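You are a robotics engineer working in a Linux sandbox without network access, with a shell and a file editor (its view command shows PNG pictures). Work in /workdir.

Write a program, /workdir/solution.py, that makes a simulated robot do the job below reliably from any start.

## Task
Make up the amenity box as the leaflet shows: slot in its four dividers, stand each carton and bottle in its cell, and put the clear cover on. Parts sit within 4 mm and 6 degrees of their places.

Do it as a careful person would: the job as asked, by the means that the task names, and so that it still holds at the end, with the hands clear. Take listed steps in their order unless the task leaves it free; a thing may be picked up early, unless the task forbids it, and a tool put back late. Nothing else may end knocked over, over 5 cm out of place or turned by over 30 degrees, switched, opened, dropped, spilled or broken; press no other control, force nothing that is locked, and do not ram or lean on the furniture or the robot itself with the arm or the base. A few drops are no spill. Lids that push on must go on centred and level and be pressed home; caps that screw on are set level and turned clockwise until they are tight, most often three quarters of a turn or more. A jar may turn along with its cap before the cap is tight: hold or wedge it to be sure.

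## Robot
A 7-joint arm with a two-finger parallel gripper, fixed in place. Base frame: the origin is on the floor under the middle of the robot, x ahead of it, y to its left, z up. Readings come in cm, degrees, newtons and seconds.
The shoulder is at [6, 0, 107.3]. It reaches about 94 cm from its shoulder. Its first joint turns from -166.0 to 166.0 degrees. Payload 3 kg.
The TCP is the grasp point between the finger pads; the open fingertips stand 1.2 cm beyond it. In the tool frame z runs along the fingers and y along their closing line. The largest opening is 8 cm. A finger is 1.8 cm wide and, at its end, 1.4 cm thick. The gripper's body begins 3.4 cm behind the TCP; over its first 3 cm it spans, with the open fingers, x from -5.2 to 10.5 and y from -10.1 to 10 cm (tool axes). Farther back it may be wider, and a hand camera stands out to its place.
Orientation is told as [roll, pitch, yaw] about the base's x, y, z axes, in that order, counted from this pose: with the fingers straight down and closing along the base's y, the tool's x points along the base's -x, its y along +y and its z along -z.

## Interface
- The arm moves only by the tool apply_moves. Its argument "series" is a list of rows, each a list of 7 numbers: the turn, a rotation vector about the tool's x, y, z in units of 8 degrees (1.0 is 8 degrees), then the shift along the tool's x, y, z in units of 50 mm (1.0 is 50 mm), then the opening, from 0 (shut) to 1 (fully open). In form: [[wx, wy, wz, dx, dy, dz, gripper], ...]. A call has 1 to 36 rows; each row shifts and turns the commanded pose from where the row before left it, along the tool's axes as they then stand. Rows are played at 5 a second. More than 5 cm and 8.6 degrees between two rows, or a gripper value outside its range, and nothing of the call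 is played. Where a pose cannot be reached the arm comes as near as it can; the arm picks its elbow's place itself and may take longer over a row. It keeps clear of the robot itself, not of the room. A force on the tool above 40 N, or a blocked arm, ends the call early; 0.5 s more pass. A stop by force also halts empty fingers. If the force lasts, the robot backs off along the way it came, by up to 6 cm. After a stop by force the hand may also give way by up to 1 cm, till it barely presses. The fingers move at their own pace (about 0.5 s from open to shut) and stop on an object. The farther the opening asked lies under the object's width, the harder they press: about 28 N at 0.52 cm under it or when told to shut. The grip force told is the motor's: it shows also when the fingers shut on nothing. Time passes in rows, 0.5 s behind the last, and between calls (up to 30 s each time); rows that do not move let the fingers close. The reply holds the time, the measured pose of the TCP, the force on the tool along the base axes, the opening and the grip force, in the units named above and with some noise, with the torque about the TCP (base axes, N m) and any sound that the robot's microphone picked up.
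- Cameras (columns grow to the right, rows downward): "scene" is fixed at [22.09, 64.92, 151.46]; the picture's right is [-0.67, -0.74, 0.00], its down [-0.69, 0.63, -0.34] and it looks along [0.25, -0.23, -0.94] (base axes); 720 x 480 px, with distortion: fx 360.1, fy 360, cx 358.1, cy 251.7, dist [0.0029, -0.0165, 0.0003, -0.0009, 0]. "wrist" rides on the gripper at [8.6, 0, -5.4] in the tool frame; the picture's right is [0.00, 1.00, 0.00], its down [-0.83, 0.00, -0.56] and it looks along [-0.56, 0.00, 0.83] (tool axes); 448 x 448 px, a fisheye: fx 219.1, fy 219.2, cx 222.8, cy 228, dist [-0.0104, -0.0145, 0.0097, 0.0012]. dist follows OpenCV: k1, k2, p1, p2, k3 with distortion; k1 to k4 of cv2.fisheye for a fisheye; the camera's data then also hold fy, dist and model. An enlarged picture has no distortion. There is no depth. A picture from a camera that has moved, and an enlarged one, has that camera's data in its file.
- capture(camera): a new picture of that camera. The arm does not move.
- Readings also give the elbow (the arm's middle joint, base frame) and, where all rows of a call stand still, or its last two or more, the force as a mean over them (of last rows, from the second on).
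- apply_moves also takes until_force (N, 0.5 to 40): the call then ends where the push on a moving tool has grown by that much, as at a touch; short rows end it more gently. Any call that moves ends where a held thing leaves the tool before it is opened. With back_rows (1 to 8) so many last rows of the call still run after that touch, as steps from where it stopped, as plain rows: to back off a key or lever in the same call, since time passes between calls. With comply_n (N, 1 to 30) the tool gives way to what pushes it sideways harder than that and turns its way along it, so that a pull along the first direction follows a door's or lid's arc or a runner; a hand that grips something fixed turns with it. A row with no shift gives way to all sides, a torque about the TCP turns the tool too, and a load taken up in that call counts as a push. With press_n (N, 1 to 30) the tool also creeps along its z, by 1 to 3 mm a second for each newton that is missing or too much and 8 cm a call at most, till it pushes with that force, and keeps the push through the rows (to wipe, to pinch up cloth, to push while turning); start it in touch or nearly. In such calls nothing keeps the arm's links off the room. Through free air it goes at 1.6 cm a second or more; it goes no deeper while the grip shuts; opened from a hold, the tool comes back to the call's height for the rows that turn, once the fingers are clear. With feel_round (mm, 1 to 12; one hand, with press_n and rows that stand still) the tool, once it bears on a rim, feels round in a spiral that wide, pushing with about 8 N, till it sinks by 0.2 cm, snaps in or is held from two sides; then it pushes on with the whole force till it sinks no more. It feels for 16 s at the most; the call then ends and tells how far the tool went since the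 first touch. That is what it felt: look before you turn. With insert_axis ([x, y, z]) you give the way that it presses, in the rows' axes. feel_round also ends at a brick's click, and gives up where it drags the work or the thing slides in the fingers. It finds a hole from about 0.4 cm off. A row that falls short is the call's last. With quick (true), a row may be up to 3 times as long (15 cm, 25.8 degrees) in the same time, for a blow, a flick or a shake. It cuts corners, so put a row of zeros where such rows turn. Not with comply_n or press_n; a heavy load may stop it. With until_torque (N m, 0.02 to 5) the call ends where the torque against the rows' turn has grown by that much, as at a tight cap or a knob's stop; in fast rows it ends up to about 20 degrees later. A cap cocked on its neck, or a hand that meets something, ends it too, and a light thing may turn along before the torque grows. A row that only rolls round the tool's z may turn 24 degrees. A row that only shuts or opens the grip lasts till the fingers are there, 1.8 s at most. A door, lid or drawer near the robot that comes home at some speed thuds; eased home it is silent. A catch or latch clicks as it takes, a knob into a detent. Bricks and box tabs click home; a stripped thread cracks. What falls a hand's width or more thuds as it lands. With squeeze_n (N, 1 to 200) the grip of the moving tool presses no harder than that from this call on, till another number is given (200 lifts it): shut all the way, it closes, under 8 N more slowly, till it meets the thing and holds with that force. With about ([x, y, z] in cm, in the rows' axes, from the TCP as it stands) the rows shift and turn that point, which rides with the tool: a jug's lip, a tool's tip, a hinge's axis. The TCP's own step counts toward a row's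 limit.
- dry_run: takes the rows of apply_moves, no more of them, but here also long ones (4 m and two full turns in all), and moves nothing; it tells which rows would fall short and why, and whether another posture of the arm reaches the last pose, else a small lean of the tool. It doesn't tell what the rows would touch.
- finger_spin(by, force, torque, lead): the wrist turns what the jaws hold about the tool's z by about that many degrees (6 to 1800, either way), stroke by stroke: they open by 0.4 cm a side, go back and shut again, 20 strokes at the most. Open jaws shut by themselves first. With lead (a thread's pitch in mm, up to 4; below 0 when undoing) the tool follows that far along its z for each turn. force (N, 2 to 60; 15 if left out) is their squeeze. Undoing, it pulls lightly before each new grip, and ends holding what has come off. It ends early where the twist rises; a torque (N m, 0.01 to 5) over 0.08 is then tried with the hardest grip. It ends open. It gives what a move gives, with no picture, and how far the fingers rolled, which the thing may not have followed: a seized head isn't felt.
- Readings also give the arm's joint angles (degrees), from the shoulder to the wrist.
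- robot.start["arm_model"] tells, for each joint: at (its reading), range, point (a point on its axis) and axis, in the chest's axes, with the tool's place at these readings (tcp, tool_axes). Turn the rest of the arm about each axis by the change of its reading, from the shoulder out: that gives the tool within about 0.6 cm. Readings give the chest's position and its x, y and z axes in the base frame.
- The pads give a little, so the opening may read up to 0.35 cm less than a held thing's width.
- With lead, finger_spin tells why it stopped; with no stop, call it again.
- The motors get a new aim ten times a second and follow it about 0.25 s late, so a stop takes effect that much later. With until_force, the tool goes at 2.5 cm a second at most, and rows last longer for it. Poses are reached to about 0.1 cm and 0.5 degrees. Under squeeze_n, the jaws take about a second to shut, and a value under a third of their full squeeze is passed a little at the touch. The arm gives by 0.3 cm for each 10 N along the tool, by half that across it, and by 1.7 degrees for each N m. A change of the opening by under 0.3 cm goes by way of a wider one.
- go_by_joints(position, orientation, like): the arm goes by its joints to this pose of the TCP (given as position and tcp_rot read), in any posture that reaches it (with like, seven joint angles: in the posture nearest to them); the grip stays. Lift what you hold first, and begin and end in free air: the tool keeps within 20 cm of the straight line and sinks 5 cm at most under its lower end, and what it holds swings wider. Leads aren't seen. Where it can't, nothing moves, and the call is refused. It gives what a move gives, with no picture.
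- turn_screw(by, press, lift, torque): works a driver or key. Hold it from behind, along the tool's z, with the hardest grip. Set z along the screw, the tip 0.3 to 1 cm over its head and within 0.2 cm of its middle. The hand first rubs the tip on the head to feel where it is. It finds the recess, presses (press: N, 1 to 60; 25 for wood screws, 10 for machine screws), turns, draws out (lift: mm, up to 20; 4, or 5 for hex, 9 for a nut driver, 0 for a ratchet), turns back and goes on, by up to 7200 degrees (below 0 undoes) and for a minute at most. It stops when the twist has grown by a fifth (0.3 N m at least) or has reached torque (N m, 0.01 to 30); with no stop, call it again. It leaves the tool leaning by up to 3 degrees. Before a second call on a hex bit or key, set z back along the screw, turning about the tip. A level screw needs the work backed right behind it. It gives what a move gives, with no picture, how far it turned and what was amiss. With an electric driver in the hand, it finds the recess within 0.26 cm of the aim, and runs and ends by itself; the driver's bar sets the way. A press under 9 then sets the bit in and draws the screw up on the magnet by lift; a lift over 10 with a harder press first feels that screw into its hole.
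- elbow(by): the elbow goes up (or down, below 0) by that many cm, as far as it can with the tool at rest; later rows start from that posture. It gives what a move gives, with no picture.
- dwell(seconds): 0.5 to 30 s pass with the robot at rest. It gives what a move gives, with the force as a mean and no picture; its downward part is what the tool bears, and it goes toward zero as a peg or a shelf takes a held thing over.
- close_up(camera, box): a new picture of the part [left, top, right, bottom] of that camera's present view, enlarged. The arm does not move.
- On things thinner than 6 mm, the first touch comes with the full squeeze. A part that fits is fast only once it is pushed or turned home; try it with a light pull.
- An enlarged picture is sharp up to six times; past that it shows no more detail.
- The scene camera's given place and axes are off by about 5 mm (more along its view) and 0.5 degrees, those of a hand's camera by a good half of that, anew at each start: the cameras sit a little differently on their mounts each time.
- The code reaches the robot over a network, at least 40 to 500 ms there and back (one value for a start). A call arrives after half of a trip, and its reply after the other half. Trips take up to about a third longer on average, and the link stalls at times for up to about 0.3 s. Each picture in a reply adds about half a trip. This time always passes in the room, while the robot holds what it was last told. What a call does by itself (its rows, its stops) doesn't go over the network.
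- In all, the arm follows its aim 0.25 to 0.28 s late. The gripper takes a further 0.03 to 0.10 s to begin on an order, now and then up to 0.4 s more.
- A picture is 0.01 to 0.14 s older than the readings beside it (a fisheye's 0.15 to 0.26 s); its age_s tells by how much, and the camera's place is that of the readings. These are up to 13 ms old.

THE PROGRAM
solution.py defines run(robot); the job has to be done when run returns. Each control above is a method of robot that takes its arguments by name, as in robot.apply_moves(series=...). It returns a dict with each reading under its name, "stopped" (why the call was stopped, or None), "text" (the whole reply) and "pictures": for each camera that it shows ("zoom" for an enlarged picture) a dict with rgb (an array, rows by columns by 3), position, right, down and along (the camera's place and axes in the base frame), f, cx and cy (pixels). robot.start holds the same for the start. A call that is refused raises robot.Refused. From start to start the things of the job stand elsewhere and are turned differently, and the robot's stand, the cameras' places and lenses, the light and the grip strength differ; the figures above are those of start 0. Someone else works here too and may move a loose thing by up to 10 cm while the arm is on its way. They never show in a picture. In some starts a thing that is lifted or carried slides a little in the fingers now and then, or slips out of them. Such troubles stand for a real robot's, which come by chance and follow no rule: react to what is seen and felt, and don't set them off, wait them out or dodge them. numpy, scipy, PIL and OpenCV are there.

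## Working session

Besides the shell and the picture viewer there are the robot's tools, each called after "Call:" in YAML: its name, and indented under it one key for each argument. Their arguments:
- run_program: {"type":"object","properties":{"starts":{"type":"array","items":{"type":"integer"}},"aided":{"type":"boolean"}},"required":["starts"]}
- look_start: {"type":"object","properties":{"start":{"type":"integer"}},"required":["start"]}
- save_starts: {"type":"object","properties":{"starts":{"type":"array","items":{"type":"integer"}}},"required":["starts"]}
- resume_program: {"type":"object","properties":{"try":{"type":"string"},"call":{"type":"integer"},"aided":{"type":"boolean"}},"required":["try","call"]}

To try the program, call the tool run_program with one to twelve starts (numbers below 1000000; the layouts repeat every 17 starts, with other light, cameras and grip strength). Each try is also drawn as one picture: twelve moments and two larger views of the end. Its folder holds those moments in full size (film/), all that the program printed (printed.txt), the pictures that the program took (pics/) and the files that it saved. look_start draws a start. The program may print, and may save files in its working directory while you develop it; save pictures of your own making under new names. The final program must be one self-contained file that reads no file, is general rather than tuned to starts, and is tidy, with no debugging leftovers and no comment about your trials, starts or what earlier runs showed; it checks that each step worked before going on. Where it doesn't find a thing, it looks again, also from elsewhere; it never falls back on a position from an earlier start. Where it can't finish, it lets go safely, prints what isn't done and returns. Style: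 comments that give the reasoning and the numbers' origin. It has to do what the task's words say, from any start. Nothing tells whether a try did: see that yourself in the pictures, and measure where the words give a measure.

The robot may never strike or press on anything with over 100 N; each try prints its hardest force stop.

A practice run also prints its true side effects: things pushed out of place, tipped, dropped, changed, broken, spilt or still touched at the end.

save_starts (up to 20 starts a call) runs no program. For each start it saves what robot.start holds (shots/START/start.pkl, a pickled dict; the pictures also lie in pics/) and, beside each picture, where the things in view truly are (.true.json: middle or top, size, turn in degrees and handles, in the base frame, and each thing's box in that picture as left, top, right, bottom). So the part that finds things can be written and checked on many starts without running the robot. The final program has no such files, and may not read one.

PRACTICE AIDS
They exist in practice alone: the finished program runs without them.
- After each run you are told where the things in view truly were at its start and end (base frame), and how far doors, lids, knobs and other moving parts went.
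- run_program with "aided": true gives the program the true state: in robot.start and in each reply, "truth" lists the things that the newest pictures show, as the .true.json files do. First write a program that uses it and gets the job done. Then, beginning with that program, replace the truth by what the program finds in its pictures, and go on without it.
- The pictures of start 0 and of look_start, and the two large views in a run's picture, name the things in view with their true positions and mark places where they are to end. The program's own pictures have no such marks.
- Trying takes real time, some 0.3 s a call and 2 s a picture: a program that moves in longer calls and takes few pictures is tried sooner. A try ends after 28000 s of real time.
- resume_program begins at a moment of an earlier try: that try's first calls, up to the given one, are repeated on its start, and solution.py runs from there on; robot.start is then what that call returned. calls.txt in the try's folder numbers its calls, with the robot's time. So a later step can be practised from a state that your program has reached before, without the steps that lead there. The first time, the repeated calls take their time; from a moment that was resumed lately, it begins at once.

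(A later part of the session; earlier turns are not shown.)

```bash
cd /workdir; wc -l src/*.py dev/*.py; cat dev/build.sh
```

```text
    77 src/10_geometry.py
   114 src/20_shape.py
    81 src/25_parts.py
   232 src/30_view.py
   148 src/35_search.py
   153 src/40_arm.py
   270 src/50_bench.py
   209 src/60_plan.py
   204 src/70_hand.py
    67 src/80_main.py
    14 dev/e1.py
    23 dev/e10.py
    14 dev/e11.py
    15 dev/e2.py
    31 dev/e3.py
    16 dev/e4.py
    12 dev/e5.py
    13 dev/e6.py
    11 dev/e7.py
    17 dev/e8.py
    13 dev/e9.py
     5 dev/ed.py
    46 dev/h.py
    26 dev/lay.py
     9 dev/lib.py
    27 dev/m1.py
    45 dev/m2.py
    30 dev/m3.py
    54 dev/mini.py
    68 dev/model.py
    11 dev/mont.py
    23 dev/ortho.py
    17 dev/ov.py
    11 dev/sh.py
    24 dev/shots.py
    10 dev/st.py
    17 dev/t1.py
    30 dev/t10.py
    26 dev/t11.py
     8 dev/t12.py
    25 dev/t13.py
    12 dev/t14.py
    24 dev/t15.py
     5 dev/t16.py
    10 dev/t17.py
    10 dev/t18.py
    13 dev/t19.py
    10 dev/t2.py
    13 dev/t20.py
     9 dev/t21.py
     6 dev/t22.py
    10 dev/t23.py
    38 dev/t24.py
    10 dev/t25.py
    11 dev/t26.py
    11 dev/t27.py
    12 dev/t28.py
    20 dev/t3.py
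    23 dev/t4.py
     6 dev/t5.py
    12 dev/t6.py
    10 dev/t7.py
    28 dev/t8.py
    56 dev/t9.py
    17 dev/u.py
  2622 total
#!/bin/bash
# usage: [FINAL=1] build.sh [extra files appended after the sources]
cd /workdir
python3 - "$@" <<'P'
import sys,glob,os
parts=[open(f).read().strip('\n') for f in sorted(glob.glob('src/*.py'))+sys.argv[1:]]
text='\n\n\n'.join(parts)+'\n'
if os.environ.get('FINAL'): text=''.join(l for l in text.splitlines(True) if not l.rstrip().endswith('#D'))
open('solution.py','w').write(text)
P
python3 -m py_compile solution.py
```

```bash
cd /workdir; cat src/00* src/10_geometry.py src/20_shape.py src/25_parts.py 2>/dev/null; ls src
```

```text
import contextlib
import functools
import itertools

import cv2
import numpy as np
from scipy import ndimage
from scipy.optimize import least_squares
from scipy.spatial.transform import Rotation

# ----------------------------------------------------------------------------------------------
# Poses: 4x4 matrices, lengths in cm, angles in degrees unless a name says otherwise.
# ----------------------------------------------------------------------------------------------

X, Y, Z = np.eye(3)
inverse = np.linalg.inv


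def pose(position=(0, 0, 0), axes=None):
    T = np.eye(4)
    T[:3, 3] = position
    if axes is not None:
        T[:3, :3] = axes
    return T


def shift(x=0.0, y=0.0, z=0.0):
    return pose((x, y, z))


def turn(axis, degrees):
    return pose(axes=Rotation.from_rotvec(np.radians(degrees) * np.asarray(axis, float)).as_matrix())


def twist(v):
    """The pose for a shift v[:3] and a rotation vector v[3:] (radians)."""
    return pose(v[:3], cv2.Rodrigues(np.asarray(v[3:], float))[0])


def untwist(T):
    return np.r_[T[:3, 3], Rotation.from_matrix(T[:3, :3]).as_rotvec()]


def apply(T, points):
    return np.asarray(points, float) @ T[:3, :3].T + T[:3, 3]


def unit(v):
    return v / np.maximum(np.linalg.norm(v, axis=-1, keepdims=True), 1e-9)


def wrap(degrees, period=360.0):
    return (degrees + period / 2) % period - period / 2


def heading(v):
    return float(np.degrees(np.arctan2(v[1], v[0])))


def angle(a, b):
    return float(np.degrees(np.arccos(np.clip(unit(np.asarray(a, float)) @ unit(np.asarray(b, float)), -1, 1))))


def gap(A, B):
    """Distance and angle between two poses."""
    v = untwist(inverse(A) @ B)
    return float(np.linalg.norm(v[:3])), float(np.degrees(np.linalg.norm(v[3:])))


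def between(A, B, share):
    """The pose that far along the straight line and the shortest turn from A to B."""
    return A @ twist(share * untwist(inverse(A) @ B))


def spread(*axes):
    """All combinations of the given values, one to a row."""
    return np.stack(np.meshgrid(*axes, indexing="ij"), -1).reshape(-1, len(axes))
# ----------------------------------------------------------------------------------------------
# Shapes: solids made of blocks and of cylinders on their z axis, with sample points on the edges.
# ----------------------------------------------------------------------------------------------

ROUNDING = 0.05  # radius of the parts' edges, as measured in close-ups


def block(x, y, z):
    """A block from three ranges; a single number stands for a width centred on zero."""
    return np.array([(-v / 2, v / 2) if np.isscalar(v) else sorted(v) for v in (x, y, z)], float).T


class Shape:
    def __init__(self, blocks=(), cylinders=(), stripes=(), clear=False, floor=None, pitch=0.9):
        """cylinders: (radius, bottom, top); stripes: printed rectangles, as blocks without height;
        clear: the blocks hide nothing; floor: edges at this height are left out, since the contact
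        shadow blurs them."""
        self.blocks = np.array(blocks, float).reshape(-1, 2, 3)
        self.cylinders = list(cylinders)
        self.clear = clear
        round_hulls = [block(a * r, b * r, (z0, z1)) for r, z0, z1 in cylinders for a, b in ((2, 1), (1, 2), (1.6, 1.6))]
        self.hulls = np.array(list(self.blocks) + round_hulls)
        self.low, self.high = self.hulls[:, 0].min(0), self.hulls[:, 1].max(0)
        self.middle, self.size = (self.low + self.high) / 2, self.high - self.low
        self.corners = spread(*zip(self.low, self.high))
        rows = [row for b in self.blocks for row in self._block_edges(b, pitch)]
        rows += [row for c in cylinders for row in self._rims(*c)]
        rows = [r for r in rows if self._exposed(r[0], r[2], r[3]) and (floor is None or r[0][2] > floor + 0.01)]
        for low, high in stripes:
            for y in (low[1], high[1]):
                rows += [(np.array([x, y, high[2]]), X, Z, Z, half) for x, half in self._cuts(low[0], high[0], pitch)]
        self.point, self.tangent, self.face_a, self.face_b, self.half = map(np.array, zip(*rows))

    @staticmethod
    def _cuts(start, end, pitch):
        """Middles and half lengths of the pieces of an edge; its rounded ends are left out."""
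        start, end = start + 0.08, end - 0.08
        n = max(1, round((end - start) / pitch))
        half = (end - start) / n / 2
        return [(start + (2 * i + 1) * half, half) for i in range(n)]

    def _block_edges(self, limits, pitch):
        for along in range(3):
            a, b = (along + 1) % 3, (along + 2) % 3
            for i, j in itertools.product((0, 1), repeat=2):
                for place, half in self._cuts(*limits[:, along], pitch):
                    p = np.zeros(3)
                    p[[along, a, b]] = place, limits[i, a], limits[j, b]
                    yield p, np.eye(3)[along], np.eye(3)[a] * (2 * i - 1), np.eye(3)[b] * (2 * j - 1), half

    @staticmethod
    def _rims(radius, bottom, top, n=20):
        for a in np.arange(n) * 2 * np.pi / n:
            out = np.array([np.cos(a), np.sin(a), 0])
            for z, sign in ((bottom, -1), (top, 1)):
                yield radius * out + z * Z, np.cross(Z, out), out, sign * Z, 0.1 * radius

    def _exposed(self, p, a, b):
        """False for an edge that lies against another solid of the shape."""
        return not self.contains(p + 0.03 * np.array([a + b, a - b, b - a])).any()

    def contains(self, points, margin=0.0):
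        p = points[:, None]
        inside = ((p > self.blocks[:, 0] - margin) & (p < self.blocks[:, 1] + margin)).all(2).any(1)
        for r, z0, z1 in self.cylinders:
            inside |= ((np.hypot(points[:, 0], points[:, 1]) < r + margin)
                       & (points[:, 2] > z0 - margin) & (points[:, 2] < z1 + margin))
        return inside

    def hides(self, eye, points, margin):
        """Which points lie behind the shape, grown by margin, as seen from eye (all in its frame)."""
        ray = points - eye
        ray = np.where(np.abs(ray) < 1e-9, 1e-9, ray)
        hidden = np.zeros(len(points), bool)
        if len(self.blocks) and not self.clear:
            t0 = (self.blocks[:, 0] - margin - eye) / ray[:, None]
            t1 = (self.blocks[:, 1] + margin - eye) / ray[:, None]
            enter, leave = np.minimum(t0, t1).max(2), np.maximum(t0, t1).min(2)
            hidden |= ((enter < leave) & (enter < 1) & (leave > 0)).any(1)
        for r, z0, z1 in self.cylinders:
            a, b = (ray[:, :2] ** 2).sum(1), ray[:, :2] @ eye[:2]
            root = np.sqrt(np.maximum(b * b - a * (eye[:2] @ eye[:2] - (r + margin) ** 2), 0))
            t0, t1 = (z0 - margin - eye[2]) / ray[:, 2], (z1 + margin - eye[2]) / ray[:, 2]
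            enter = np.maximum((-b - root) / a, np.minimum(t0, t1))
            leave = np.minimum((-b + root) / a, np.maximum(t0, t1))
            hidden |= (enter < leave) & (enter < 1) & (leave > 0)
        return hidden

    def edges(self, eye):
        """Points, tangents and half lengths of the edge pieces that show from eye."""
        sight = unit(eye - self.point)
        see_a, see_b = (sight * self.face_a).sum(1), (sight * self.face_b).sum(1)
        # A rounded edge shows as a crease halfway round its fillet, or as an outline where the sight grazes it.
        middle = unit(self.face_a + self.face_b)
        graze = unit(np.cross(self.tangent, sight))
        graze *= np.sign((graze * middle).sum(1))[:, None]
        bulge = np.where(((see_a > 0) & (see_b > 0))[:, None], middle, graze)
        printed = (self.face_a * self.face_b).sum(1) > 0.5
        point = self.point + ROUNDING * (bulge - self.face_a - self.face_b) * ~printed[:, None]
        # The crease before a face that is barely seen would be mistaken for the outline just behind it.
        faint = (np.minimum(see_a, see_b) > 0) & (np.minimum(see_a, see_b) < 0.1)
        index = np.flatnonzero(self.clear | ((np.maximum(see_a, see_b) > 0) & ~faint))
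        point, tangent, half = [point[index]], [self.tangent[index]], [self.half[index]]
        reach = np.hypot(eye[0], eye[1])
        for r, z0, z1 in self.cylinders:
            if reach > 1.2 * r:
                for sign, (z, h) in itertools.product((1, -1), self._cuts(z0, z1, 0.4)):
                    a = np.arctan2(eye[1], eye[0]) + sign * np.arccos(r / reach)
                    point.append([[r * np.cos(a), r * np.sin(a), z]])
                    tangent.append([Z])
                    half.append([h])
        point, tangent, half = np.concatenate(point), np.concatenate(tangent), np.concatenate(half)
        shown = ~self.hides(eye, point, -ROUNDING * 0.9)
        return point[shown], tangent[shown], half[shown]
# ----------------------------------------------------------------------------------------------
# The kit. Sizes were measured by fitting blocks to close-ups from many sides. Each part's frame
# has its origin under its middle, x along its length and z up.
# ----------------------------------------------------------------------------------------------

BASE, FLOOR, RIM = 1.0, 1.2, 3.4  # heights of the box's base plate, of the floor inside and of its walls
INNER_X, INNER_Y = 9.6, 4.0  # half its inner length and width; the front, with the short cells, is -y
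WALL = 0.5
PLAIN_Y, GROOVED_Y = 1.73, -0.72  # slots of the long dividers
SHORT_XS = (-3.65, 3.05)  # slots of the short dividers
PARTITION_X = 6.5  # the low fixed wall between the bottles
SLOT, RIB = 0.47, 0.31  # width of a slot; width and depth of the ribs that form it
SHEET, SHEET_HEIGHT = 0.4, 3.2  # thickness and height of the dividers
RACK_FLOOR = 0.6
TIP = 1.2  # how far the fingertips stand beyond the TCP


def rib_pair(middle):
    return [(middle + s * SLOT / 2, middle + s * (SLOT / 2 + RIB)) for s in (1, -1)]


def box_shape():
    up = (BASE, RIM)
    blocks = [block(22.9, 11.25, (0, BASE)), block(2 * INNER_X, 2 * INNER_Y, (BASE, FLOOR)),
              block((PARTITION_X - 0.15, PARTITION_X + 0.15), (-INNER_Y, -1.05), (BASE, 2.6))]
    for s in (1, -1):
        blocks.append(block(2 * (INNER_X + WALL), (s * INNER_Y, s * (INNER_Y + WALL)), up))
        blocks.append(block((s * INNER_X, s * (INNER_X + WALL)), 2 * INNER_Y, up))
        blocks += [block((s * INNER_X, s * (INNER_X - 0.3)), y, up) for y in rib_pair(PLAIN_Y) + rib_pair(GROOVED_Y)]
    blocks += [block(x, (-INNER_Y, 0.3 - INNER_Y), up) for middle in SHORT_XS for x in rib_pair(middle)]
    return Shape(blocks, floor=0)


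def divider_shape(length, grooves=()):
    up = (0, SHEET_HEIGHT)
    ribs = [block(x, (-SHEET / 2 - 0.3, -SHEET / 2), up) for middle in grooves for x in rib_pair(middle)]
    return Shape([block(length, SHEET, up)] + ribs, pitch=min(0.6, length / 9))


def carton_shape(length, width, height):
    return Shape([block(length, width, (0, height))], stripes=[block(length, 0.18 * width, (height, height))], pitch=0.7)


def rack_shape():
    clips = [(x, y) for x in (-7.0, 7.0) for y in (3.5, 0.0)] + [(-5.0, -3.5), (5.0, -3.5)]
    return Shape([block(20.0, 10.0, (0, RACK_FLOOR))]
                 + [block((x - 0.93, x + 0.93), (y + s * 0.26, y + s * 0.9), (RACK_FLOOR, 1.6))
                    for x, y in clips for s in (1, -1)], floor=0)


BOX = box_shape()
PLAIN, GROOVED, SHORT = divider_shape(19.12), divider_shape(19.12, SHORT_XS), divider_shape(3.0)
DENTAL, SHOWER_CAP, SEWING_KIT = carton_shape(18.3, 1.8, 4.0), carton_shape(5.5, 2.3, 4.6), carton_shape(6.1, 2.3, 4.6)
CARTONS = DENTAL, SHOWER_CAP, SEWING_KIT
BOTTLE = Shape(cylinders=[(1.33, 0, 3.92), (1.05, 3.92, 5.9)])
COVER = Shape([block(21.0, 9.8, (0, 6.77))], [(0.66, 6.77, 7.63), (1.17, 7.63, 8.8)], clear=True)
RACK = rack_shape()
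IN_RACK = [shift(x, y, RACK_FLOOR) for x, y in ((0, 3.5), (0, 0), (-5, -3.5), (5, -3.5))]  # the four dividers, in order
FULL_RACK = Shape([*RACK.blocks, *[b + T[:3, 3] for s, T in zip((PLAIN, GROOVED, SHORT, SHORT), IN_RACK) for b in s.blocks]], floor=0)
# An A3 board; its frame has the origin in the middle of its lower edge, z up the face and y into it.
LEAFLET = Shape([block(42.0, (0, 0.3), (0, 29.7))], pitch=3.0)
LEAFLET_LEAN = 15.0
# What to keep clear of: 3 mm more in front for the doubt in its place, and its prop behind.
LEAFLET_BULK = np.array([block(42.6, (-0.3, 0.3), (0, 30)), block(20.0, (0, 12), (0, 22))])


def hand_blocks(opening):
    """The hand in the tool's frame, within the sizes given for it, as the scene camera shows it from the side:
    the body, the block on its back, the camera with its bracket, the wrist, and last the tapering fingers."""
    blocks = [block(5.4, 20.2, (-10.0, -3.4)), block((-5.3, 0), 4.4, (-8.7, -4.7)), block((7.0, 10.5), 4.6, (-6.4, -5.0)),
              block((0, 11.4), 4.6, (-10.5, -6.4)), block(11.0, 11.0, (-30.0, -10.0))]
    for s in (1, -1):
        pad = s * opening / 2
        blocks += [block(1.8, (pad, pad + s * 1.4), (-0.6, TIP)), block(2.1, (pad + s * 0.3, pad + s * 2.6), (-3.4, -0.6))]
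    return np.array(blocks)


@functools.lru_cache(maxsize=None)
def hand_shape(opening):
    """What of the hand stands in its own camera's way: the fingers, and the body as far as its rounded edge shows."""
    return Shape([block((-3.2, 1.4), 20.2, (-10.0, -3.4)), *hand_blocks(opening)[-4:]], pitch=50)
10_geometry.py
20_shape.py
25_parts.py
30_view.py
35_search.py
40_arm.py
50_bench.py
60_plan.py
70_hand.py
80_main.py
```

```bash
cd /workdir; cat src/30_view.py src/35_search.py
```

```text
# ----------------------------------------------------------------------------------------------
# Pictures, and the fit of a shape's edges to them.
# ----------------------------------------------------------------------------------------------


# Colours as log(red/green) and log(blue/green), which shadows leave alone, less those of the dresser's top,
# with the radius that holds nine tenths of their pixels. Read off the parts under a dozen lights.
COLOURS = dict(wood=(0.0, 0.0, 0.11), blue=(-0.66, 0.48, 0.26), green=(-0.66, -0.05, 0.22), pink=(0.0, 0.25, 0.12),
               orange=(0.02, -0.36, 0.11), tan=(-0.03, -0.23, 0.12), yellow=(-0.22, -0.21, 0.12),
               brass=(-0.19, -0.46, 0.12), white=(-0.37, 0.14, 0.1), grey=(-0.31, 0.04, 0.14), misty=(-0.27, 0.11, 0.11))


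class Mount:
    """How a camera truly sits, relative to the place and axes that it reports, and its colour cast."""

    def __init__(self):
        self.fix = np.eye(4)
        self.wood = np.array([0.43, -0.26])  # the dresser's colour in a camera without a cast

    def balance(self, views):
        """Follows the dresser's colour, the commonest one near the usual, to where it lies in these views."""
        tints = np.concatenate([v.tint[::4, ::4].reshape(-1, 2) for v in views])
        for width in (0.08, 0.06, 0.05, 0.04, 0.04):
            weights = np.exp(-0.5 * ((tints - self.wood) ** 2).sum(1) / width ** 2) + 1e-12
            self.wood = weights @ tints / weights.sum()


class View:
    def __init__(self, picture, mount, hand=None, opening=None):
        """hand, opening: the tool's pose and the jaws' width, for a picture from the wrist."""
        self.rgb, self.mount, self.hand, self.opening = picture["rgb"], mount, hand, opening
        axes = np.array([picture["right"], picture["down"], picture["along"]]).T
        self.told = pose(picture["position"], Rotation.from_matrix(axes).as_matrix())
        self.focal = np.array([picture["f"], picture.get("fy", picture["f"])], float)
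        self.centre = np.array([picture["cx"], picture["cy"]], float)
        self.model = picture.get("model")
        self.dist = np.asarray(picture.get("dist", ()), float)
        self.size = np.array(self.rgb.shape[1::-1])
        self.smooth = cv2.GaussianBlur(self.rgb.astype(np.float32) + 12, (0, 0), 0.7)  # 12 tames dark grain in ratios
        self.tint = np.log(self.smooth[..., ::2] / self.smooth[..., 1:2])

    @property
    def pose(self):
        return self.told @ self.mount.fix

    def pixels(self, points):
        """Pixels of points given in the camera's frame."""
        xy, z = points[..., :2], points[..., 2:]
        if self.model == "fisheye":
            r = np.maximum(np.linalg.norm(xy, axis=-1, keepdims=True), 1e-9)
            a = np.minimum(np.arctan2(r, z), 1.5)
            xy = xy / r * a * np.polyval(np.r_[self.dist[::-1], 1], a * a)
        else:
            xy = xy / np.maximum(z, 1e-3)
            if self.model:
                k1, k2, p1, p2, k3 = self.dist
                r2 = np.minimum((xy ** 2).sum(-1, keepdims=True), 3.0)  # the polynomial folds back farther out
                xy = (xy * (1 + r2 * (k1 + r2 * (k2 + r2 * k3))) + r2 * [p2, p1]
                      + 2 * xy * (xy @ [p2, p1])[..., None])
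        return xy * self.focal + self.centre

    def project(self, points):
        return self.pixels(apply(inverse(self.pose), points))

    def inside(self, pixels, border=2):
        ok = ((pixels >= border) & (pixels <= self.size - 1 - border)).all(-1)
        if self.model == "fisheye":  # the lens's picture is a disc that just fits the frame
            ok &= np.linalg.norm(pixels - self.size / 2, axis=-1) < self.size[0] / 2 - border
        return ok

    def sample(self, image, pixels):
        flat = pixels.reshape(-1, 2).astype(np.float32)
        # remap takes no more than 32766 rows or columns
        grid = np.resize(flat, (-(-len(flat) // 512), 512, 2))
        out = cv2.remap(image, grid, None, cv2.INTER_LINEAR, borderMode=cv2.BORDER_REPLICATE)
        return out.reshape((-1,) + image.shape[2:])[:len(flat)].reshape(pixels.shape[:-1] + image.shape[2:])

    def likeness(self, colours, pixels):
        """From 0 to 1, how like one of the colours each pixel is."""
        tint = self.sample(self.tint, pixels) - self.mount.wood
        return np.max([1 / (1 + (((tint - COLOURS[c][:2]) ** 2).sum(-1) / COLOURS[c][2] ** 2) ** 2) for c in colours], 0)

    def free(self):
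        """A mask of the pixels that the hand leaves free, for when there are too many points to trace."""
        mask = np.ones(self.rgb.shape[:2], np.float32)
        if self.hand is not None:
            for low, high in hand_shape(round(self.opening, 1)).blocks:
                cuts = np.linspace(low[1], high[1], 9)  # in slices, as the fisheye bends long edges
                for ends in zip(cuts, cuts[1:]):
                    outline = self.project(apply(self.hand, spread((low[0], high[0]), ends, (max(low[2], -5), high[2]))))
                    cv2.fillConvexPoly(mask, cv2.convexHull(np.clip(outline, -9000, 9000).astype(np.int32)), 0)
        return mask

    def shows(self, points, others=(), margin=0.1):
        """Which points are in the picture, and behind neither the hand nor the other (shape, pose) pairs."""
        eye = self.pose[:3, 3]
        ok = self.inside(self.project(points))
        solids = list(others)
        if self.hand is not None:
            solids.append((hand_shape(round(self.opening, 1)), self.hand))
        for shape, T in solids:
            back = inverse(T)
            ok[ok] = ~shape.hides(apply(back, eye), apply(back, points[ok]), margin)
        return ok


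class Track:
    """The edges found in one view within reach (cm) of where a shape at pose T would show its own."""

    STEPS = 4  # candidate edges kept for each piece

    def __init__(self, view, shape, T, reach, others=()):
        self.view = view
        to_camera = inverse(view.pose) @ T
        point, tangent, half = shape.edges(inverse(to_camera)[:3, 3])
        shown = view.shows(apply(T, point), others, 0.1 + reach / 4)
        ends = [view.pixels(apply(to_camera, point + s * half[:, None] * tangent)) for s in (-1, 1)]
        length = np.linalg.norm(ends[1] - ends[0], axis=1)
        shown &= length > 1.0
        self.point, self.axis, self.count = point[shown], np.abs(tangent[shown]).argmax(1), int(shown.sum())
        if not self.count:
            return
        along = (ends[1] - ends[0])[shown]
        self.normal = unit(along[:, ::-1] * [1, -1])
        seen = apply(to_camera, self.point)
        middle = view.pixels(seen)
        self.base = (middle * self.normal).sum(1)
        self.scale = view.focal[0] / np.maximum(np.linalg.norm(seen, axis=1) if view.model else seen[:, 2], 1)
        # Profiles across each piece, averaged along it against the grain.
        self.span = int(np.clip(reach * np.median(self.scale), 3, 70)) + 2
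        across = np.arange(-self.span, self.span + 1)
        grid = (middle[:, None, None] + across[:, None, None] * self.normal[:, None, None]
                + np.linspace(-0.4, 0.4, 5)[:, None] * along[:, None, None])
        profile = view.sample(view.smooth, grid).mean(2)
        slope = np.gradient(profile, axis=1)
        strength = np.linalg.norm(slope, axis=2) * view.inside(grid[:, :, 2])
        left, mid, right = strength[:, :-2], strength[:, 1:-1], strength[:, 2:]
        # An edge is placed by its slope, but weighed by the slope's ratio to the brightness, which shadows leave alone.
        contrast = np.linalg.norm(slope / profile, axis=2)[:, 1:-1]
        peak = np.where((mid > left) & (mid >= right) & (left * right > 0), contrast, 0)
        offset = across[1:-1] + 0.5 * (left - right) / np.minimum(left - 2 * mid + right, -1e-9)
        # 0.03 a pixel is about the weakest true edge (a wall's top against its side); grain stays under 0.01.
        self.ridge = peak ** 2 / (peak ** 2 + 0.03 ** 2)
        best = np.argsort(-peak, axis=1)[:, :self.STEPS]
        self.found = self.base[:, None] + np.take_along_axis(offset, best, 1)
        self.weight = np.take_along_axis(self.ridge * np.sqrt(peak / (peak.max(1, keepdims=True) + 1e-9)), best, 1)

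    def across(self, to_camera):
        return (self.view.pixels(apply(to_camera, self.point)) * self.normal).sum(-1)

    def misses(self, across, blur):
        """How far (pixels) each piece is from the edges within about blur (cm), how sure that is, and
        the spread that its miss is judged by."""
        sigma = np.hypot(blur * self.scale, 0.6)
        miss = self.found - across[:, None]
        like = self.weight * np.exp(-0.5 * (miss / sigma[:, None]) ** 2)
        total = like.sum(1)
        return (like * miss).sum(1) / (total + 1e-9), total / (total + 0.15), sigma

    def votes(self, moves, blur):
        """The summed strength of the edges that the pieces fall on, for many sets of moves (pixels) at once."""
        width = max(1.0, blur * np.median(self.scale))
        ridge = ndimage.grey_dilation(self.ridge, size=(1, 2 * int(width / 2) + 1))
        ridge = np.pad(ndimage.gaussian_filter1d(ridge, width / 2, axis=1), ((0, 0), (1, 1)))
        place = np.clip((moves + (self.span + 0.5)).astype(int), 0, ridge.shape[1] - 1)
        return ridge[np.arange(self.count), place].sum(1)


def linearise(tracks, placer, size):
    """Where the tracks' pieces show under the parameters x, as a function, and its slopes at zero;
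    placer(x) gives each track's shape-to-camera pose."""
    def predict(x):
        return [t.across(T) for t, T in zip(tracks, placer(x))]

    at = np.concatenate(predict(np.zeros(size)))
    return predict, np.stack([(np.concatenate(predict(1e-4 * e)) - at) / 1e-4 for e in np.eye(size)], 1)


def adjust(tracks, placer, prior, blurs, mean=0.0):
    """Gauss-Newton for the parameters under which the tracks' edges fit; they are expected within prior
    of mean. The edges are matched ever more narrowly, by blurs (cm). Returns the parameters and, for
    each piece, how surely it found an edge."""
    prior, x = np.maximum(prior, 1e-6), np.zeros(len(prior))
    predict, slopes = linearise(tracks, placer, len(x))
    for blur in np.repeat(blurs, 3):
        miss, sure, sigma = map(np.concatenate, zip(*[t.misses(a, blur) for t, a in zip(tracks, predict(x))]))
        weighted = slopes * (sure / sigma ** 2)[:, None]
        x += np.linalg.solve(weighted.T @ slopes + np.diag(prior ** -2), weighted.T @ miss + (mean - x) / prior ** 2)
    return x, sure


def fit(views, shape, T, spans, others=(), pivot=None):
    """The pose near T at which the shape's edges lie on those in the views, and the share of them that do.
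    spans: how far it may be shifted (cm) along and turned (degrees) about the axes of pivot, a frame
    that is the shape's own if left out."""
    pivot = T if pivot is None else pivot
    held = inverse(pivot) @ T
    corners = apply(held, shape.corners)
    spans = np.r_[spans[:3], np.radians(spans[3:])]
    sways = spans * np.r_[1, 1, 1, [np.linalg.norm(np.cross(e, corners), axis=1).max() for e in (X, Y, Z)]]
    reach, at, share = max(0.3, np.linalg.norm(sways)), pivot, 0.0
    # A grid of poses first, since a shape's many parallel edges would trap a descent; then two descents.
    for reach, blurs in ((reach, None), (max(0.35, reach / 4), (0.1, 0.05)), (0.2, (0.04, 0.02))):
        tracks = [t for t in (Track(v, shape, at @ held, reach, others) for v in views) if t.count]
        if sum(t.count for t in tracks) < 8:
            return T, 0.0
        cameras = [inverse(t.view.pose) @ at for t in tracks]

        def placer(x):
            return [camera @ twist(x) @ held for camera in cameras]

        if blurs:
            x, sure = adjust(tracks, placer, spans / 2, blurs, untwist(inverse(at) @ pivot))
            # The few pieces across a long thing say as much about its place as the many along it.
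            axes = np.concatenate([t.axis for t in tracks])
            share = float(np.average(sure, weights=np.bincount(axes)[axes] ** -0.5))
        else:
            step = 0.08
            while np.prod(2 * (sways // step) + 1) > 6000:
                step *= 1.15
            grid = spread(*[np.arange(-n, n + 1) * span / max(n, 1) for n, span in zip(sways // step, spans)])
            slopes = np.split(linearise(tracks, placer, 6)[1], np.cumsum([t.count for t in tracks]))
            x = grid[np.argmax(sum(t.votes(grid @ s.T, step) for t, s in zip(tracks, slopes)))]
        at = at @ twist(x)
    return at @ held, share


def refit(views, shape, T, narrow, wide, others=(), pivot=None):
    """As fit, for a shape that has most likely stayed put: the wide search has to fit clearly better to be believed."""
    near, far = (fit(views, shape, T, spans, others, pivot) for spans in (narrow, wide))
    return far if far[1] > near[1] + 0.05 else near
# ----------------------------------------------------------------------------------------------
# Things, and the search for them by colour.
# ----------------------------------------------------------------------------------------------


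class Thing:
    def __init__(self, name, shape, colours, spots=(), body=None, period=180, place=None, upright=np.eye(4)):
        """body: points that show one of its colours from wherever they are seen, by default a grid through
        its bulk; spots: more such (colours, points); period: the turn about z after which it looks the same;
        place: where it belongs, in the box's frame; upright: how it stands on level ground."""
        if body is None:
            inset = np.minimum(0.3, shape.size / 2.5)
            body = spread(*map(np.linspace, shape.low + inset, shape.high - inset, (7, 2, 2)))
        self.name, self.shape, self.colours, self.period = name, shape, colours, period
        self.marks = [(colours, body), *spots]
        self.place, self.upright = place, upright
        self.pose, self.lost = None, True  # where it was last seen, in the base frame, and whether that is in doubt
        self.holder = None  # the rack or the box, if it stands in one
        self.packed = False

    def rests(self):
        """The ways it can lie on level ground: upright, and for a part that can fall over, on its side or end."""
        if self.place is None or self.shape is COVER:
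            return [self.upright]
        tilts = [np.eye(4), turn(X, 90)] + [turn(X, -90)] * (self.shape is GROOVED) + [turn(Y, 90)] * (self.shape in (SHORT, SHOWER_CAP, SEWING_KIT))
        low = self.shape.blocks[0] if len(self.shape.blocks) else (self.shape.low, self.shape.high)
        rests = [T @ shift(*-np.mean(low, 0)) for T in tilts]
        return [shift(z=-apply(T, self.shape.corners)[:, 2].min()) @ T for T in rests]

    def swivel(self, T, sway):
        """The turn about the vertical (degrees) that moves its ends by about sway cm, if a turn shows at T."""
        round_and_upright = not self.period and abs(T[2, 2]) > 0.7
        return 0.0 if round_and_upright else float(np.clip(50 * sway / self.shape.size.max(), 1, 12))

    def rim(self, rest):
        """Points on the ground 1 cm round the thing, as it lies at rest."""
        corners = apply(rest, self.shape.corners)
        foot = corners[corners[:, 2] < corners[:, 2].min() + 3]
        (x0, y0, _), (x1, y1, _) = foot.min(0) - 1, foot.max(0) + 1
        return np.r_[spread(np.linspace(x0, x1, 6), (y0, y1), [0]), spread((x0, x1), np.linspace(y0, y1, 5)[1:-1], [0])]

    def looks(self, views, T, others=()):
        """From 0 to 1, how well its colours show if it is at T."""
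        shares = []
        for colours, points in self.marks:
            points = apply(T, points)
            seen = np.concatenate([v.likeness(colours, v.project(points))[v.shows(points, others)] for v in views])
            shares.append(seen.sum() / (len(seen) + 1))
        return float(np.mean(shares))


def circle(radius, z):
    return np.array([turn(Z, a)[:3, 0] * radius + z * Z for a in range(0, 360, 45)])


def fixtures():
    """The leaflet, the box and the rack."""
    lean = turn(X, -LEAFLET_LEAN)
    apron = apply(inverse(lean), np.r_[spread(np.linspace(-20, 20, 9), [-0.8], [0]), spread((-21.8, 21.8), (0.3, 1.5), [0])])
    margin = np.r_[spread(np.linspace(-20.3, 20.3, 9), [0], (0.7, 2.5)), spread((-20.3, 20.3), [0], (5, 8))]
    tray = np.r_[spread(np.linspace(-11, 11, 7), (-5.2, 0, 5.2), [BASE]), spread((-9.8, 0, 9.8), (-4.2, 4.2), [RIM - 0.2])]
    base = spread(np.linspace(-9.6, 9.6, 7), (-4.6, -1.8, 1.8, 4.6), [RACK_FLOOR])
    return (Thing("leaflet", LEAFLET, ("white",), [(("wood",), apron)], margin, period=360, upright=lean),
            Thing("box", BOX, ("tan",), body=tray),
            Thing("rack", FULL_RACK, ("yellow",), body=base, period=360))


def parts():
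    """What goes into the box, in the leaflet's order, each centred in the slot or cell that the leaflet draws it in."""
    def cell(left, right, front, back):
        return shift((left + right) / 2, (front + back) / 2, FLOOR)

    def bottle(name, left, right):
        spots = [(("white",), circle(0.7, 5.8)), (("yellow",), circle(1.2, 4.1))]
        return Thing(name, BOTTLE, ("white", "yellow"), spots, np.r_[circle(1, 0.5), circle(1, 3)], 0, cell(left, right, *row))

    half, (first, second) = SHEET / 2, SHORT_XS
    row = (-INNER_Y, GROOVED_Y - half)
    return [
        Thing("plain long divider", PLAIN, ("white", "grey"), place=shift(0, PLAIN_Y, FLOOR)),
        Thing("grooved long divider", GROOVED, ("grey",), period=360, place=shift(0, GROOVED_Y, FLOOR)),
        Thing("left short divider", SHORT, ("grey",), place=cell(first, first, *row) @ turn(Z, 90)),
        Thing("right short divider", SHORT, ("grey",), place=cell(second, second, *row) @ turn(Z, 90)),
        Thing("blue dental kit", DENTAL, ("blue",), place=cell(0, 0, PLAIN_Y + half, INNER_Y)),
        Thing("green dental kit", DENTAL, ("green",), place=cell(0, 0, GROOVED_Y + half, PLAIN_Y - half)),
        Thing("shower cap", SHOWER_CAP, ("pink",), place=cell(-INNER_X, first - half, *row)),
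        Thing("sewing kit", SEWING_KIT, ("orange",), place=cell(first + half, second - half, *row)),
        bottle("left bottle", second + half, PARTITION_X - 0.15),
        bottle("right bottle", PARTITION_X + 0.15, INNER_X),
        Thing("cover", COVER, ("misty",), [(("brass",), circle(0.6, 8.7))],
              spread(np.linspace(-10, 10, 7), (-4.4, 4.4), (0.4, 6.4)), place=shift(z=FLOOR)),
    ]


class Plan:
    """A map of the ground round a centre, on which the views are laid at any height."""

    CELL = 0.4

    def __init__(self, views, centre, radius):
        self.views, self.radius, self.centre = views, radius, np.asarray(centre, float)
        steps = np.arange(-radius - 24, radius + 24, self.CELL)  # 24: half the leaflet, the widest thing
        self.points = spread(steps, steps, [0]).reshape(len(steps), len(steps), 3) + self.centre
        self.pixels, self.layers = {}, {}

    def layer(self, colours, height):
        """For each cell, how well the views agree that one of the colours is that high over it."""
        level = round(height / self.CELL)
        if level not in self.pixels:
            self.pixels[level] = []
            for view in self.views:
                seen = apply(inverse(view.pose), self.points + level * self.CELL * Z).astype(np.float32)
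                ok = seen[..., 2] > 0.4 * np.linalg.norm(seen, axis=2)
                pixels = view.pixels(seen[ok]).astype(np.float32)
                free = view.inside(pixels) & (view.sample(view.free, pixels) > 0.5)
                ok[ok] = free
                self.pixels[level].append((ok, pixels[free]))
        if (colours, level) not in self.layers:
            total, count = np.zeros((2, *self.points.shape[:2]), np.float32)
            for view, (ok, pixels) in zip(self.views, self.pixels[level]):
                if len(pixels):
                    total[ok] += view.likeness(colours, pixels)
                    count += ok
            self.layers[colours, level] = total / (count + 0.2)
        return self.layers[colours, level]

    def candidates(self, thing, rest):
        """Yields (score, pose), best first, for the thing lying as in rest, shifted and turned on the ground:
        its colours should fill its bulk, and not the ground round it."""
        groups = [(colours, apply(rest, points), 1 / len(thing.marks)) for colours, points in thing.marks]
        first = self.layer(thing.colours, groups[0][1][:, 2].min())
        near = np.linalg.norm(self.points - self.centre, axis=2) < self.radius
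        seeds = np.argwhere(near & (ndimage.maximum_filter(first, 7) > 0.4))
        groups.append((thing.colours, thing.rim(rest), -0.5))
        period = thing.period if rest[2, 2] > 0.99 else 360
        yaws = np.arange(0, max(period, 1), np.clip(90 / thing.shape.size.max(), 3, 12))
        scores = np.zeros((len(yaws), len(seeds)), np.float32)
        cells = seeds @ [len(first), 1]
        for row, yaw in zip(scores, yaws):
            for colours, points, weight in groups:
                offsets = np.rint(apply(turn(Z, yaw), points)[:, :2] / self.CELL).astype(int) @ [len(first), 1]
                for offset, height in zip(offsets, points[:, 2]):
                    row += weight / len(points) * self.layer(colours, height).take(cells + offset, mode="clip")
        scores, yaws = scores.max(0), yaws[scores.argmax(0)]
        while scores.size and scores.max() > 0.15:
            i = scores.argmax()
            yield float(scores[i]), pose(self.points[tuple(seeds[i])]) @ turn(Z, yaws[i]) @ rest
            scores[np.linalg.norm(seeds - seeds[i], axis=1) * self.CELL < 2.0] = 0
```

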